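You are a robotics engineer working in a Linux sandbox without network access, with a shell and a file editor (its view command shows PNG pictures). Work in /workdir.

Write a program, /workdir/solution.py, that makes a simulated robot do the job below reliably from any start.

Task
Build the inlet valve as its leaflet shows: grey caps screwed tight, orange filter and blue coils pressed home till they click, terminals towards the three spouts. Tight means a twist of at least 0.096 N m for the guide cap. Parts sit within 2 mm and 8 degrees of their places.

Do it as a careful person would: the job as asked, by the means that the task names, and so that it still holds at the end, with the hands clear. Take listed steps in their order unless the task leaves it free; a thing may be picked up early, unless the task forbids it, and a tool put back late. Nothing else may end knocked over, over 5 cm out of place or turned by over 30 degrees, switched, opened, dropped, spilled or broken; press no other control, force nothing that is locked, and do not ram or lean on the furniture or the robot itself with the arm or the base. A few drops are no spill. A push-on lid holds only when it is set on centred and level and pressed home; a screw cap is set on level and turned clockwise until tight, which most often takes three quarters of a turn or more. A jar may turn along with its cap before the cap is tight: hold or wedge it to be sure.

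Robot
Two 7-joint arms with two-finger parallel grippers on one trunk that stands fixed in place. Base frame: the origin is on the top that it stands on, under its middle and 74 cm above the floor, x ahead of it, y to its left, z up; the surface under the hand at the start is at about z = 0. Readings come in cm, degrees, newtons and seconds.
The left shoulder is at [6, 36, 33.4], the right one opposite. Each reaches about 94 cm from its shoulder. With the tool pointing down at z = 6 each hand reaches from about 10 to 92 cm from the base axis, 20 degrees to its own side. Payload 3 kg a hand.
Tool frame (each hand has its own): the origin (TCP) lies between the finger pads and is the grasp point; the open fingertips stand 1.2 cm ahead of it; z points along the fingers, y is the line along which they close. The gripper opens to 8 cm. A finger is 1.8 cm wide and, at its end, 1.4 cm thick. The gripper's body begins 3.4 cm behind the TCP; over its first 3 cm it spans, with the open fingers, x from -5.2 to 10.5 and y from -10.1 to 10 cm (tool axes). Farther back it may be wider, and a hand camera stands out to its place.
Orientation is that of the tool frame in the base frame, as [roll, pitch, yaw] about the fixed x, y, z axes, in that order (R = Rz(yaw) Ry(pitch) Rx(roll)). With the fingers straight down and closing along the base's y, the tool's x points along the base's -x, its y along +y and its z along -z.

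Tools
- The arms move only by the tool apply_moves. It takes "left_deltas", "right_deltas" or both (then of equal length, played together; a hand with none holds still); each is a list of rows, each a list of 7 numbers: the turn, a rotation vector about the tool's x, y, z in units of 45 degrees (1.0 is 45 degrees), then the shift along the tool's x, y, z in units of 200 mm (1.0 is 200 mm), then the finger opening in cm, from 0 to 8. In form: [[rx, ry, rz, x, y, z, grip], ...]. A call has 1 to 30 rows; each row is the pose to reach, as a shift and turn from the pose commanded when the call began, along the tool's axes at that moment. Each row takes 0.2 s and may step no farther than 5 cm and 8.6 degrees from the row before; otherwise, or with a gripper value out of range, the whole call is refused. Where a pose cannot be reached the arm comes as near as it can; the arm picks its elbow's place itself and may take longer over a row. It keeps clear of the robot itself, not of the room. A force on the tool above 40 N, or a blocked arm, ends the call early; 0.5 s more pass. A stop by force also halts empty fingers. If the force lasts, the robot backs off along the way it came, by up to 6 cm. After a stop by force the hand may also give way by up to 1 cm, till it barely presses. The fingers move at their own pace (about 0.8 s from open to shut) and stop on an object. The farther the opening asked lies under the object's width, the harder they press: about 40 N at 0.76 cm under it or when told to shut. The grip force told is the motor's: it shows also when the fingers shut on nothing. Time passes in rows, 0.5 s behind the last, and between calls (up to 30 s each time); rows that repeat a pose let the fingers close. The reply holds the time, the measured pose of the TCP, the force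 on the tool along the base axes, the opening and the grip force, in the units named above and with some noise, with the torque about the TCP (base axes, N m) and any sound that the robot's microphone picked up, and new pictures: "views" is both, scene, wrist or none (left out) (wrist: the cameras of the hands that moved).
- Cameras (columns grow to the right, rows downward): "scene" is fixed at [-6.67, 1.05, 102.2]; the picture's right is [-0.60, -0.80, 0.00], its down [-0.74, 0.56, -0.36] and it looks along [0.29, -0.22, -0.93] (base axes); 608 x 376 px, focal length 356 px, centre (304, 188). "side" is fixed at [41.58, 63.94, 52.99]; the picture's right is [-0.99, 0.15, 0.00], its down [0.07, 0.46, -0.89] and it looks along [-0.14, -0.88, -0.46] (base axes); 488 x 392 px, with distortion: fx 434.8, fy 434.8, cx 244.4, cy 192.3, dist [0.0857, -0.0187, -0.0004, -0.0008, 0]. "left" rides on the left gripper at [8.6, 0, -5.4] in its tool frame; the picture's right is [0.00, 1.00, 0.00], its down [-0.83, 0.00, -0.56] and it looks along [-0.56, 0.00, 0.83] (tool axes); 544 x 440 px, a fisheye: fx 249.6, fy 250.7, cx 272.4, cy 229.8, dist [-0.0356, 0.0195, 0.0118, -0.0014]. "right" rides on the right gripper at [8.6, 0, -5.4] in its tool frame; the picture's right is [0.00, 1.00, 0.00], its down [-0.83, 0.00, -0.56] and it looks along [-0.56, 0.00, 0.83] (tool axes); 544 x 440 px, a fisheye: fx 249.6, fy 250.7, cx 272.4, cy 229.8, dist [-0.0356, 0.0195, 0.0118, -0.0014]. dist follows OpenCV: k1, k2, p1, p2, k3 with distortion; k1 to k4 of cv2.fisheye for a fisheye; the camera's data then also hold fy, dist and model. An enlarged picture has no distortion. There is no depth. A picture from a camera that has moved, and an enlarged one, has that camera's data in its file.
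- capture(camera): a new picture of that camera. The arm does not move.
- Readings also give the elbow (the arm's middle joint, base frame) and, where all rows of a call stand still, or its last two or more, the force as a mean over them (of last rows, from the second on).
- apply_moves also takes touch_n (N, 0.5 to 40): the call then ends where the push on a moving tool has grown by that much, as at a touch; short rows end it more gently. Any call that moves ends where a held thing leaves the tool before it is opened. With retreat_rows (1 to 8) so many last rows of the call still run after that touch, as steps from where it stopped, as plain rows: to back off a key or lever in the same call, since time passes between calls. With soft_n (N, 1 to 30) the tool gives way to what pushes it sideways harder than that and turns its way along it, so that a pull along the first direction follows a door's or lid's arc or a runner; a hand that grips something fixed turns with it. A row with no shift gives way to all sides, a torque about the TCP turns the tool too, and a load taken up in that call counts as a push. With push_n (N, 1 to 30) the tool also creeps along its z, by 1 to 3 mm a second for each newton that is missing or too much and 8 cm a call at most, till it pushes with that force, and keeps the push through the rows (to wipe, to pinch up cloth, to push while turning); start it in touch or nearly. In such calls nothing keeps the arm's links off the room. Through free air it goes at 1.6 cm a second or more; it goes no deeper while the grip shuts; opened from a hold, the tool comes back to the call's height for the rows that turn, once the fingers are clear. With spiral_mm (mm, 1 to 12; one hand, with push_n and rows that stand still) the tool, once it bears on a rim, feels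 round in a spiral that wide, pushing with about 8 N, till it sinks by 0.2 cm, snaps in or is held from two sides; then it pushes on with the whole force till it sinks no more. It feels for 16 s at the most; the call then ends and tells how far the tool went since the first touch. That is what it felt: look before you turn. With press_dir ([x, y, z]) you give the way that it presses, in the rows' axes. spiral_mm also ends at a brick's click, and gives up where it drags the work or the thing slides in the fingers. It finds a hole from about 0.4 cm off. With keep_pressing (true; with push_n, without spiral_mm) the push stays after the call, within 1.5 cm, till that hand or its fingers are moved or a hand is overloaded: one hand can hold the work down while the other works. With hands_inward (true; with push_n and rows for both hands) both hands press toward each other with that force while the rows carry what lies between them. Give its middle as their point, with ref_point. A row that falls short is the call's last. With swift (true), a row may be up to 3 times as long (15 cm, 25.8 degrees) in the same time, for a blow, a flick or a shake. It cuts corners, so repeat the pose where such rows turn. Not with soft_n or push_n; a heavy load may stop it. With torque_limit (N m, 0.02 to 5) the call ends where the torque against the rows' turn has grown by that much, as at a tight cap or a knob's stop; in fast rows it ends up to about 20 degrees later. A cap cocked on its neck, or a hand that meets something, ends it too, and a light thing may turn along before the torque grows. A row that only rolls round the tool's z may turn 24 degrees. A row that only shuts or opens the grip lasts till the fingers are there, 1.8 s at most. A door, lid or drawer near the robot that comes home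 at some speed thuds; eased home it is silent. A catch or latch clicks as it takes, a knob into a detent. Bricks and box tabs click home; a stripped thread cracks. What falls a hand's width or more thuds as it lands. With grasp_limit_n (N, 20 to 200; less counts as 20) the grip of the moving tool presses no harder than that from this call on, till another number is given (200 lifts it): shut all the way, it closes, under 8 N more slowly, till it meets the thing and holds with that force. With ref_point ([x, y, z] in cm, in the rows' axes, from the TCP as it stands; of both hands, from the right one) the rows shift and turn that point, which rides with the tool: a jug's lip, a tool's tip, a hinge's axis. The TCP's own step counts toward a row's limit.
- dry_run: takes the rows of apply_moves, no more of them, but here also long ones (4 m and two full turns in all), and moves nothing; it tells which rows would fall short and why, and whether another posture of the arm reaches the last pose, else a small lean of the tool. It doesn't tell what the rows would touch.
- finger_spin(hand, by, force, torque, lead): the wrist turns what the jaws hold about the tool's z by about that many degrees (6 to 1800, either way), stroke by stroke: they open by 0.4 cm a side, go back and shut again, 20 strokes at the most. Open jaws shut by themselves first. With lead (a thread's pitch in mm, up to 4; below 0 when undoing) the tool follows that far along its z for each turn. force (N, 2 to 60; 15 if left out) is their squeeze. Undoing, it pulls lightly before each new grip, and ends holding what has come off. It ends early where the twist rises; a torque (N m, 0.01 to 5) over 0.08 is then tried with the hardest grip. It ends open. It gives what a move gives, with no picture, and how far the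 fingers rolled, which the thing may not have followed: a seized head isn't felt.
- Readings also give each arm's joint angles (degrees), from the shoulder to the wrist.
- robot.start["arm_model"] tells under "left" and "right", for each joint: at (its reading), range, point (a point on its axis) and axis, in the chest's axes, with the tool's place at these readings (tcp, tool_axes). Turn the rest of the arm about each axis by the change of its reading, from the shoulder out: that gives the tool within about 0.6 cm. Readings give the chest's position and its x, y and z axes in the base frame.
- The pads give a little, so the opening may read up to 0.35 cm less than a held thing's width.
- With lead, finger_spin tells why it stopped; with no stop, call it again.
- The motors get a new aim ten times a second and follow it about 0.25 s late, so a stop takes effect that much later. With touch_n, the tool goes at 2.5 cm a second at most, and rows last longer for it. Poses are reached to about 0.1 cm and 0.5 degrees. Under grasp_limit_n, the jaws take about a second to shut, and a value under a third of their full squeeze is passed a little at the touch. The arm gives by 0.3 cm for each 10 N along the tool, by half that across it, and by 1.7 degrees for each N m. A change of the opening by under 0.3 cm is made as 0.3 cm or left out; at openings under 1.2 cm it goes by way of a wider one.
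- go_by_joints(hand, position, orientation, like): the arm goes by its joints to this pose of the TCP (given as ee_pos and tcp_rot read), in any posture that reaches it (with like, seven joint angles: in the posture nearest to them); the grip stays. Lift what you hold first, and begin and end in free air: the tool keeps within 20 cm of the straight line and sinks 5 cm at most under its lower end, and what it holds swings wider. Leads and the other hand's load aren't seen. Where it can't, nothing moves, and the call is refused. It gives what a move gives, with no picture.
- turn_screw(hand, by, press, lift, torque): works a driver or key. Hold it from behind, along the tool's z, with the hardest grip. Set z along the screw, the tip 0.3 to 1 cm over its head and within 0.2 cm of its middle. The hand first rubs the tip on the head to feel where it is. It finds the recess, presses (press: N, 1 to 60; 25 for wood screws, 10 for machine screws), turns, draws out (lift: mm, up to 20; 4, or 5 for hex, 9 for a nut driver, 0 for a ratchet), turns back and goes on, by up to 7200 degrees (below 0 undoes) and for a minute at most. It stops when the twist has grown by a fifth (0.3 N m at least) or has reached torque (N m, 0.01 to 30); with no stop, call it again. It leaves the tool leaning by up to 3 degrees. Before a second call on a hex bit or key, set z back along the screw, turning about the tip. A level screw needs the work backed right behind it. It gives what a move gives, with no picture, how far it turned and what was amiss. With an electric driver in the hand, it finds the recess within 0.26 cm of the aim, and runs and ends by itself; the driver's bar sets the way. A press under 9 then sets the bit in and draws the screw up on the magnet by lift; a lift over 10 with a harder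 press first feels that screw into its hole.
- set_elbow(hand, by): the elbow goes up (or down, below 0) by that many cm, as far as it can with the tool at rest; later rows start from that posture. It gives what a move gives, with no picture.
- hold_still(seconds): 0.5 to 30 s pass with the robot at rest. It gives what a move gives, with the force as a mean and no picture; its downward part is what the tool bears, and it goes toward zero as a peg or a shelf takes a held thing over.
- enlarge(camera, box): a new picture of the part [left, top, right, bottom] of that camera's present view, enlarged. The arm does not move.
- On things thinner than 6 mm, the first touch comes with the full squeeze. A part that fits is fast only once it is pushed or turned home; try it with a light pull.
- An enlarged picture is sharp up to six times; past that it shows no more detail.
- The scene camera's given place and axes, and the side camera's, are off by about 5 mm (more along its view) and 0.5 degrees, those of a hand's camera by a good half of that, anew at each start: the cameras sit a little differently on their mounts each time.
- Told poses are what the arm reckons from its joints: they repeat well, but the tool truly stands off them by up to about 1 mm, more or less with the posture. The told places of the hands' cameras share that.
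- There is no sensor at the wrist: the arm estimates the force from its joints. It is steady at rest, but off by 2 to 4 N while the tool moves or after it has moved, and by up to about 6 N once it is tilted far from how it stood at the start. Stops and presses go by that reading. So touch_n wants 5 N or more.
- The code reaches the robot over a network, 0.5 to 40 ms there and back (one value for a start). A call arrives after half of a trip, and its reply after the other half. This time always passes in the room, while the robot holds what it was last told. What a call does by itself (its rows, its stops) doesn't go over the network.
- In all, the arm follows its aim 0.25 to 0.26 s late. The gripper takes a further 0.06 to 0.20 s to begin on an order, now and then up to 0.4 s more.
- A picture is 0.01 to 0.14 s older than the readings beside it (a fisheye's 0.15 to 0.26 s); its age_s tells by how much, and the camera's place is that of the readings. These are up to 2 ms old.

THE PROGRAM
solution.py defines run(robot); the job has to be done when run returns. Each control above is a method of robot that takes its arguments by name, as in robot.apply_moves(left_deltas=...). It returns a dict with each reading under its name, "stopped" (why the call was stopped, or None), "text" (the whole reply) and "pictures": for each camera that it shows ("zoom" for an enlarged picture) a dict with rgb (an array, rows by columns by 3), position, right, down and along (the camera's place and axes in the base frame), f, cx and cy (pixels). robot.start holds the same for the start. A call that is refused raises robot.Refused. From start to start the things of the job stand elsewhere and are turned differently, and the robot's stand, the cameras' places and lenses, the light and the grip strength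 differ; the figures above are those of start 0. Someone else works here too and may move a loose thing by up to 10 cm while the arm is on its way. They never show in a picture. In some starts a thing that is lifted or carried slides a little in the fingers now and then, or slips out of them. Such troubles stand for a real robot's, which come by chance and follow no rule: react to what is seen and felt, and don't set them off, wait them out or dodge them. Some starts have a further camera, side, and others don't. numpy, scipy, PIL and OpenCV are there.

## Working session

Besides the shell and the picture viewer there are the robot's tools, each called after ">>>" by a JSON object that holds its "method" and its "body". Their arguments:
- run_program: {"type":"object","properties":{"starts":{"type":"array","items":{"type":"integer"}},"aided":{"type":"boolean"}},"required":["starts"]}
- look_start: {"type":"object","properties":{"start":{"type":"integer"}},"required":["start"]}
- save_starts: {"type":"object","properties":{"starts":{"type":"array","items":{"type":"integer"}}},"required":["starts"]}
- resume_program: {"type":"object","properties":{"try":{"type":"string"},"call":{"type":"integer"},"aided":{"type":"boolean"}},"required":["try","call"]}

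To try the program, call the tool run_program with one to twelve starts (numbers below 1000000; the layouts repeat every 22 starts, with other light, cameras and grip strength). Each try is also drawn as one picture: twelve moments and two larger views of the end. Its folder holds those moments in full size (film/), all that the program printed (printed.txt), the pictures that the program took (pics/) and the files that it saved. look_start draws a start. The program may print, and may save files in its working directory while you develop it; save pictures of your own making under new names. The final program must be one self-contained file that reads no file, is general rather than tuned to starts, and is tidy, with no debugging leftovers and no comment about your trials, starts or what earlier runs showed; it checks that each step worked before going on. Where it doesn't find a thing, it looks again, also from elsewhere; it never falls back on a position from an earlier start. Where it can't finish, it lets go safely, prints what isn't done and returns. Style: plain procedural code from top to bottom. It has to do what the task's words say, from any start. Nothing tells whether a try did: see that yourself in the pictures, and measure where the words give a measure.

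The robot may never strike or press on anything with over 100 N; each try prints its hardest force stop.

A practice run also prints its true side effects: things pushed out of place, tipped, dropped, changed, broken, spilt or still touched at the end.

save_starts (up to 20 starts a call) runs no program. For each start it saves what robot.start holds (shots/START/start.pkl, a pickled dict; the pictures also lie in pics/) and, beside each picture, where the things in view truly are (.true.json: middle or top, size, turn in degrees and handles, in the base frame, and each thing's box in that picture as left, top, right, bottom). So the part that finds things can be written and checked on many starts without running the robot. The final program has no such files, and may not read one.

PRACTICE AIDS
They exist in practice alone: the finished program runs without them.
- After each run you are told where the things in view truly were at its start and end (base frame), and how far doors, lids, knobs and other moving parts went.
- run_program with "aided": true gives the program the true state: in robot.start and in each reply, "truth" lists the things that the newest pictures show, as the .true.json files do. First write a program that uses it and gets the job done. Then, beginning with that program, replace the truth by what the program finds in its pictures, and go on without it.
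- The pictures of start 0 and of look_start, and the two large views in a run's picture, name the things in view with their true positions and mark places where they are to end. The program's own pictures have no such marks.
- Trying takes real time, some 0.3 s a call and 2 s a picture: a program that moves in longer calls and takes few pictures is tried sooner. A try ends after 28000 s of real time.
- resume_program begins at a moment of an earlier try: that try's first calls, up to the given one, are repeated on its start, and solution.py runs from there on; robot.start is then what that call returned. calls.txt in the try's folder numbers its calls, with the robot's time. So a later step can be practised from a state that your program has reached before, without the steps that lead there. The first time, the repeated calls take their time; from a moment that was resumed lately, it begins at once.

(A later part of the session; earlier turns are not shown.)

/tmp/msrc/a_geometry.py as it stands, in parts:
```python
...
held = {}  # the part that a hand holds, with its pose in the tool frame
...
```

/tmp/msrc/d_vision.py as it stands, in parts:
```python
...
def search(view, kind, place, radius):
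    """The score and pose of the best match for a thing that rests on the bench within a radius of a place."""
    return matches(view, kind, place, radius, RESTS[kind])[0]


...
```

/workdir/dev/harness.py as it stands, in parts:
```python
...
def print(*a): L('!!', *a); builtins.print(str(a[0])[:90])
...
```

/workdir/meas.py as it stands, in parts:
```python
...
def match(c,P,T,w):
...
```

```bash
cd /workdir; cat dev/hard.py | cut -c1-260; cat dev/mock.py | cut -c1-240; nproc
```

```text
import sys; sys.path.insert(0,'/workdir/dev')
import mock
from mock import *
def cats(hand,q):
    c=balls_at(hand,q); r=BALLS[:,4]; f,s=BALL_PAIRS
    own=(norm(c[:,f]-c[:,s],axis=-1)-r[f]-r[s]).min(1)
    par=((cdist(c.reshape(-1,3),balls_at(other(hand),PARKED)[0])-r).min(-1).reshape(c.shape[:2])-r).min(1)
    m=(BALL_LINK>=2)&~OF_HAND; fs=(free_space(c)-r)[:,m].min(1); st=(distances(SHAPES['stand'],c).min(-1)-r)[:,m].min(1)
    return np.c_[own,par-.8,fs-1,st-2.7,leeway(q)/3]
def hard(n,x,y,z=1.8):
    start(n); print('#',n,x,y,f'r={np.hypot(x-6,y+36):.1f} az={np.degrees(np.arctan2(y+36,x-6)):.0f}')
    others=[t for t in things if norm(middle(t)[:2]-(x,y))>1.5]
    az=np.degrees(np.arctan2(y+36,x-6))
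    for hand in HANDS:
        res=[]
        for dy in range(0,360,10):
            for lean in range(-55,30,5):
                g=pose((x,y,z))@pointing_down(az+dy,lean)
                pts=carry(g,hand_model(3.0)[1])
                if pts[:,2].min()<.1: continue
                hs=(distances(SHAPES['stand'],pts)).min()
                if hs<1: continue
                q=postures(hand,g)
                if not len(q): continue
                c=cats(hand,q); k=c.min(1).argmax()
                hg=min([2]+[gap_between(*hand_model(3.0),g,t) for t in others if norm(middle(t)-g[:3,3])<RADII[t['kind']]+15])
                res.append((min(c[k].min(),hs-3,hg*3,free_space(pts).min()),dy,lean,round(hs-3,1),round(hg,1),round(free_space(pts).min(),1),c[k],q[k].round()))
        res.sort(key=lambda r:-r[0])
        print(' ',hand,'ok:',sum(r[0]>0.3 for r in res),'yaws',sorted({r[1] for r in res if r[0]>0.3}))
        for r in res[:2]: print('    ',round(r[0],1),*r[1:])
if __name__=='__main__':
  for a in [(9,17.8,-35.1),(13,8.5,-24.2),(17,17.9,-33.9),(5,18,-38.8),(0,12.3,-25.2),(16,18.5,-37.8),(13,17.4,-41.6),(10,11.7,-47.7),(3,18.7,-32.9),(3,17.5,-42.9),(7,17.1,-45.3),(2,12.4,-49.4),(14,16.5,-25.8),(14,19.2,-55.1)][int(sys.argv[1])::2]: hard(*a)
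"""kinematic mock with true perception: python dev/mock.py starts..."""
import sys,time,pickle,glob,os
G=globals()
exec(compile(''.join(open(f).read() for f in sorted(glob.glob(os.environ.get('SRC','/workdir/src')+'/*.py'))),'src','exec'),G)
np.set_printoptions(precision=1,suppress=True,linewidth=200)
ROWS=pickle.load(open('/workdir/dev/layouts.pkl','rb')); KINDS={'ragm':'diaphragm',' cap':'cap','coil':'coil','lter':'filter'}
RY={r[0]:r[4] for r in ROWS}
def prepare(n):
    n=int(n); m=n if n<16 else next(k for k in range(16) if RY[k]==RY[n])
    a,b=pickle.load(open(f'/workdir/dev/stock{m}.pkl','rb')); things[:]=[dict(t,propped=t['kind']=='plunger') for t in a]; bench.clear(); bench.update(b); fitting_costs.clear(); ease_at.cache_clear()
    for h in HANDS: refused[h].clear(); unfinished.clear()
    bench['side wall']=RY[n]-58; g=map_grid(1); H=bench['heights']
    if 'real' not in bench:
        D=ndimage.distance_transform_edt(H>0); ry=RY[n]
        H=np.where(g[...,1]>ry+6,np.minimum(H,5+1.8*D),np.minimum(H,1+3.5*D))
    bench["distance"]=ndimage.distance_transform_edt(H[...,None]<=np.arange(MAP_CELLS[2]))-.5
    if n>15:
        things[:]=[t for t in things if t['kind'] in('valve','rack','plunger')]
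        for r in ROWS:
            if r[0]==n:
                k=KINDS[r[1]]; A=turn(Z,r[6]+YAW0[k])@turn(Y,110.5 if r[5]>100 else r[5]); things.append(dict(kind=k,pose=resting(k,A,r[2:4])))
YAW0={'diaphragm':0,'cap':0,'coil':270,'filter':0}
def clipped(h,q,g):
    for _ in range(12):
        q,e=follow(h,q,g)
        if leeway(q)>=0: break
        q=np.clip(q,*LIMITS.T); e=norm(tool_at(h,q)[:3,3]-g[:3,3])
    return q,e
class R:
    class Refused(Exception): pass
    def put(s,hand,q):
        T=tool_at(hand,q); return {hand+'_joint angles':list(q),hand+'_ee_pos':T[:3,3],hand+'_tcp_rot':Rotation.from_matrix(T[:3,:3]).as_euler('xyz',degrees=True),'stopped':None,hand+'_force':[0,0,0],hand+'_opening':2,'text':''}
    def apply_moves(s,**k):
        for h in HANDS:
            if h+'_deltas' in k:
                T=tool(h); q=joints_of(h)[None]; assert len(k[h+'_deltas'])<=30
                for r in k[h+'_deltas']: q,e=clipped(h,q,T@pose(np.array(r[3:6])*20)@turn(np.array(r[:3]),45))
                if e>.1 or leeway(q)<0: print('[SHORT]',e,q,end='')
                return s.put(h,q[0])
    def go_by_joints(s,hand,position,orientation,like): s.legs+=1; return s.put(hand,np.array(like))
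    def hold_still(s,**k): return {'text':''}
def fake():
    G.update(snapped=lambda:True,look_at=lambda h,p:None,grips_part=lambda h,w:True,look_at_held=lambda:1,seen_shift=lambda h,p:np.eye(4),tighten=lambda h,c:c.update(tight=True),check_fitted=lambda h,p:True,look_for=lambda k:sys.exit(print(
    t=take; pp=plan_put_down
    def take2(p):
        lean=np.degrees(np.arcsin(-p['goal'][2,0]))
        if not(p['fits'] and p['cost']<6): print(f"{p['kind'][:3]}{p['hand'][0].upper()}{p['cost']:.0f}"+('' if p['fits'] else f"*({p['hold']},{lean:.0f}"+(f",s{p['manner'][1]}" if p['manner'][1] else '')+(f",{p['manner'][3:]}".replace(' ',
        t(p)
    def pp2():
        a=pp()
        if a: print(f">t{angle_between((a['goal']@held['inside'])[:3,2],Z):.0f}",end=' ')
        return a
    G.update(take=take2,plan_put_down=pp2,press_home=lambda h,g,k:glide(h,g) or 1,MOST_TROUBLES=2,MOST_STEPS=60)
def start(n):
    prepare(n); G['robot']=R(); robot.legs=0; held.clear(); usable[:]=HANDS
    for h in HANDS: now.update(robot.put(h,PARKED)); asked[h]=8
if __name__=='__main__':
    fake()
    for n in sys.argv[1:]:
        start(n); t0=time.process_time()
        now['time_s']=0; choose_builder(); print('\n#',n,usable[0],end=': '); build(); print('| legs',robot.legs,f'{time.process_time()-t0:.0f}s',sum(bool(part_at(p)) for p in PLACES),[(t['kind'],middle(t)[:2].round(1).tolist()) for t in lo
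2
```

```bash
cd /workdir; for n in $(seq 0 21); do f=$(ls runs/03[58]_start$n/stock.pkl 2>/dev/null | tail -1); [ -n "$f" ] && cp $f dev/stock$n.pkl || echo missing $n; done; python - <<'EOF'
import re,glob
for f in sorted(glob.glob('/workdir/runs/03[2-8]_start*/log.txt')):
    L=open(f).read().split('\n'); 
    for i,l in enumerate(L):
        if l.startswith('TAKE'):
            m=re.match(r'TAKE (\w+) (\w+) at \[(.*?)\] hold (\d) (-?\d+) (\(.*\)) lean (-?\d+) fits (\w+) cost ([\d.]+)',l)
            if not m: continue
            man=m[6].replace(' ','').replace('(0,0)','-').replace(',False','')
            if man in ('(-,-)','()') and abs(int(m[5]))<=15: continue
            if m[1] not in ('coil','cap','diaphragm') or '0.65' in man and m[1]=='diaphragm' and m[4]=='1': continue
            j=next((k for k in range(i+1,len(L)) if L[k].startswith('TAKE')),len(L)); seg=L[i+1:j]
            op=next((re.search(r'op ([\d.]+)',s)[1] for s in seg if 'grasp_limit' in s),None)
            if op is None: continue
            tr=[s[3:40] for s in seg if s.startswith('!!') ][:1]; held=[re.search(r'share ([\d.]+).*moved (\[.*?\]) (\[.*?\])',s).groups() for s in seg if 'look_at_held' in s][:1]
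            print(f[14:26].replace('_start','.').split('/')[0],m[1][:4],m[2][0],*[f'{float(x):.0f}' for x in m[3].split()[:2]],'h'+m[4],'s'+m[5],man,'l'+m[7],'op',op,*tr,'SLIP' if any(s.startswith('SLIP') for s in seg) else '',held[0][0] if held else '')
EOF
```

```text
033.13 coil r 18 -51 h0 s10 ((-1,0),(0,20)) l15 op 3.38  0.28
033.2 cap r 12 -49 h2 s10 ((1,0.65),(0,-20)) l10 op 1.08  0.04
033.5 coil r 20 -63 h1 s0 (-,(0,20)) l-0 op 2.92 the right arm finds no way to the pos  0.17
035.0 coil l 12 -25 h1 s0 ((1,0.65),(-1,0)) l25 op 2.6  0.51
035.1 coil r 19 -37 h1 s0 ((1,0.65),(-1,0)) l15 op 2.6  0.34
035.1 cap r 45 -50 h0 s-30 (-,-) l-50 op 1.04  0.68
035.10 diap r 12 -48 h0 s0 ((1,0.65),-) l-50 op 0.61  0.89
035.13 coil r 18 -51 h0 s20 ((1,0),(0,20)) l15 op 3.38  0.26
035.13 cap r 17 -42 h2 s0 ((1,0.65),(1,0)) l35 op 1.16  0.47
035.16 cap l 18 -38 h0 s-30 ((1,0),-) l35 op 1.06  0.16
035.17 diap l 18 -34 h0 s0 (-,(-1,0)) l35 op 0.57  0.86
035.2 cap r 12 -49 h2 s10 ((1,0.65),(0,-20)) l10 op 1.11 the right hand was stopped in row 2 (  0.06
035.3 diap l 19 -33 h0 s0 ((1,0.65),(1,0)) l15 op 0.58  0.81
035.5 coil r 21 -63 h0 s30 (-,-) l-50 op 3.82 the fingers did not close on the coil  
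035.5 coil r 21 -63 h1 s0 (-,(0,20)) l-0 op 2.92  0.18
035.5 coil r 18 -39 h0 s-20 ((1,0),(0,-20)) l-50 op 3.31  0.18
035.7 coil r 24 -65 h1 s0 ((1,0.65),-) l15 op 0.0 the fingers did not close on the coil  
035.7 coil r 24 -65 h1 s10 ((1,0),-) l35 op 2.68  0.21
035.9 coil l 18 -35 h0 s0 ((1,0.65),-) l25 op 3.03  0.74
035.9 coil r 27 -54 h0 s-40 (-,(1,0)) l25 op 3.86 the fingers did not close on the coil  
035.9 coil r 28 -54 h0 s-40 (-,-) l-50 op 3.87 the fingers did not close on the coil  
035.9 coil r 28 -54 h0 s-10 ((1,0),(0,-20)) l-40 op 3.52  0.35
037.11 coil l 18 -34 h1 s40 ((1,0),(0,-20)) l35 op 0.0 the fingers did not close on the coil  
037.4 coil l 22 -39 h0 s-30 (-,-) l15 op 3.81 the fingers did not close on the coil  
037.4 coil l 23 -39 h0 s-30 (-,-) l-20 op 3.81 the fingers did not close on the coil  
037.4 coil l 22 -39 h0 s-20 ((1,0.65),(1,0)) l15 op 3.04  0.74
038.0 coil l 12 -25 h1 s0 ((1,0.65),(-1,0)) l25 op 3.16 the left arm was stopped (left hand):  0.58
038.0 coil r 20 -40 h1 s0 ((1,0.65),(-1,0)) l15 op 2.65  0.35
038.11 coil l 18 -34 h1 s40 ((1,0),(0,-20)) l35 op 2.94 the left hand was stopped in row 2 (l  
038.14 coil l 17 -26 h0 s30 (-,-) l-50 op 3.83  0.92
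038.14 coil r 19 -55 h1 s10 ((1,0.65),-) l15 op 0.0 the fingers did not close on the coil  
038.14 coil r 20 -56 h1 s-10 ((1,0),(0,20)) l30 op 2.62  0.21
038.15 cap r 20 -37 h1 s20 ((1,0.65),-) l15 op 3.74  0.49
038.19 coil r 23 -52 h0 s30 ((1,0.65),-) l20 op 0.0 the fingers did not close on the coil  
038.19 coil r 22 -54 h1 s0 ((1,0),(0,20)) l20 op 2.83  0.22
038.19 cap r 35 -57 h1 s30 ((1,0.65),-) l35 op 1.22  0.20
038.19 diap l 27 -20 h0 s0 ((0,0.65),-) l-0 op 0.55  0.85
038.20 coil l 16 -25 h0 s40 (-,-) l20 op 3.92  0.84
038.20 cap r 19 -48 h1 s0 ((-1,0),(0,20)) l15 op 3.63  0.61
038.20 diap l 31 -18 h1 s0 (-,-,True) l-0 op 2.89 the fingers did not close on the diap  
038.20 diap l 31 -18 h1 s0 (-,-,True) l10 op 2.89 the fingers did not close on the diap  
038.20 diap l 31 -18 h1 s0 (-,-,True) l10 op 2.89 the fingers did not close on the diap  
038.20 diap l 31 -18 h1 s0 (-,-,True) l10 op 2.89 the fingers did not close on the diap  
038.20 diap l 31 -18 h1 s0 (-,-,True) l10 op 2.89 the fingers did not close on the diap  
038.20 diap l 31 -18 h1 s0 (-,-,True) l10 op 2.89 the fingers did not close on the diap  
038.20 diap l 31 -18 h1 s0 (-,-,True) l10 op 2.89 the fingers did not close on the diap  
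038.20 diap l 31 -18 h1 s0 (-,-,True) l10 op 2.89 the fingers did not close on the diap  
038.20 diap l 31 -18 h1 s0 (-,-,True) l10 op 2.89 the fingers did not close on the diap  
038.21 cap l 21 -42 h1 s-40 (-,-) l30 op 0.0 the fingers did not close on the cap  
038.3 diap l 19 -33 h0 s0 ((1,0.65),(-1,0)) l25 op 0.54  0.83
038.3 diap l 31 -28 h1 s0 (-,-,True) l-0 op 2.84 the fingers did not close on the diap  
038.3 diap l 31 -28 h1 s0 (-,-,True) l10 op 2.76 the left hand was stopped in row 2 (l  
038.4 coil l 22 -39 h0 s-30 (-,-) l15 op 3.81  0.85
038.8 diap r 23 -64 h1 s0 (-,-,True) l20 op 1.22  0.70
```

```bash
cd /workdir; ls; wc -l src/*.py; cat mk.sh; nproc
```

```text
c1.py
dev
e.py
ev.sh
ev2.sh
ev3.sh
kin.py
lg.sh
m1.py
m2.py
m3.py
m4.py
m5.py
meas.py
mk.sh
mont.py
pics
rs.sh
runs
shots
show.sh
solution.py
sph.py
src
start0
t1.py
t2.py
t3.py
t4.py
t5.py
t6.py
t7.py
t8.py
t9.py
tools.py
v
xlib.py
  334 src/a_geometry.py
  364 src/b_motion.py
   57 src/c_camera.py
  283 src/d_vision.py
  165 src/e_survey.py
  269 src/f_plan.py
  110 src/f_seek.py
  402 src/g_work.py
 1984 total
#!/bin/sh
cd /workdir; cat src/*.py "$@" > solution.py; python -m pyflakes solution.py 2>/dev/null | grep -v "redefinition" | head; python -c "import ast;ast.parse(open('/workdir/solution.py').read())"
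2
```

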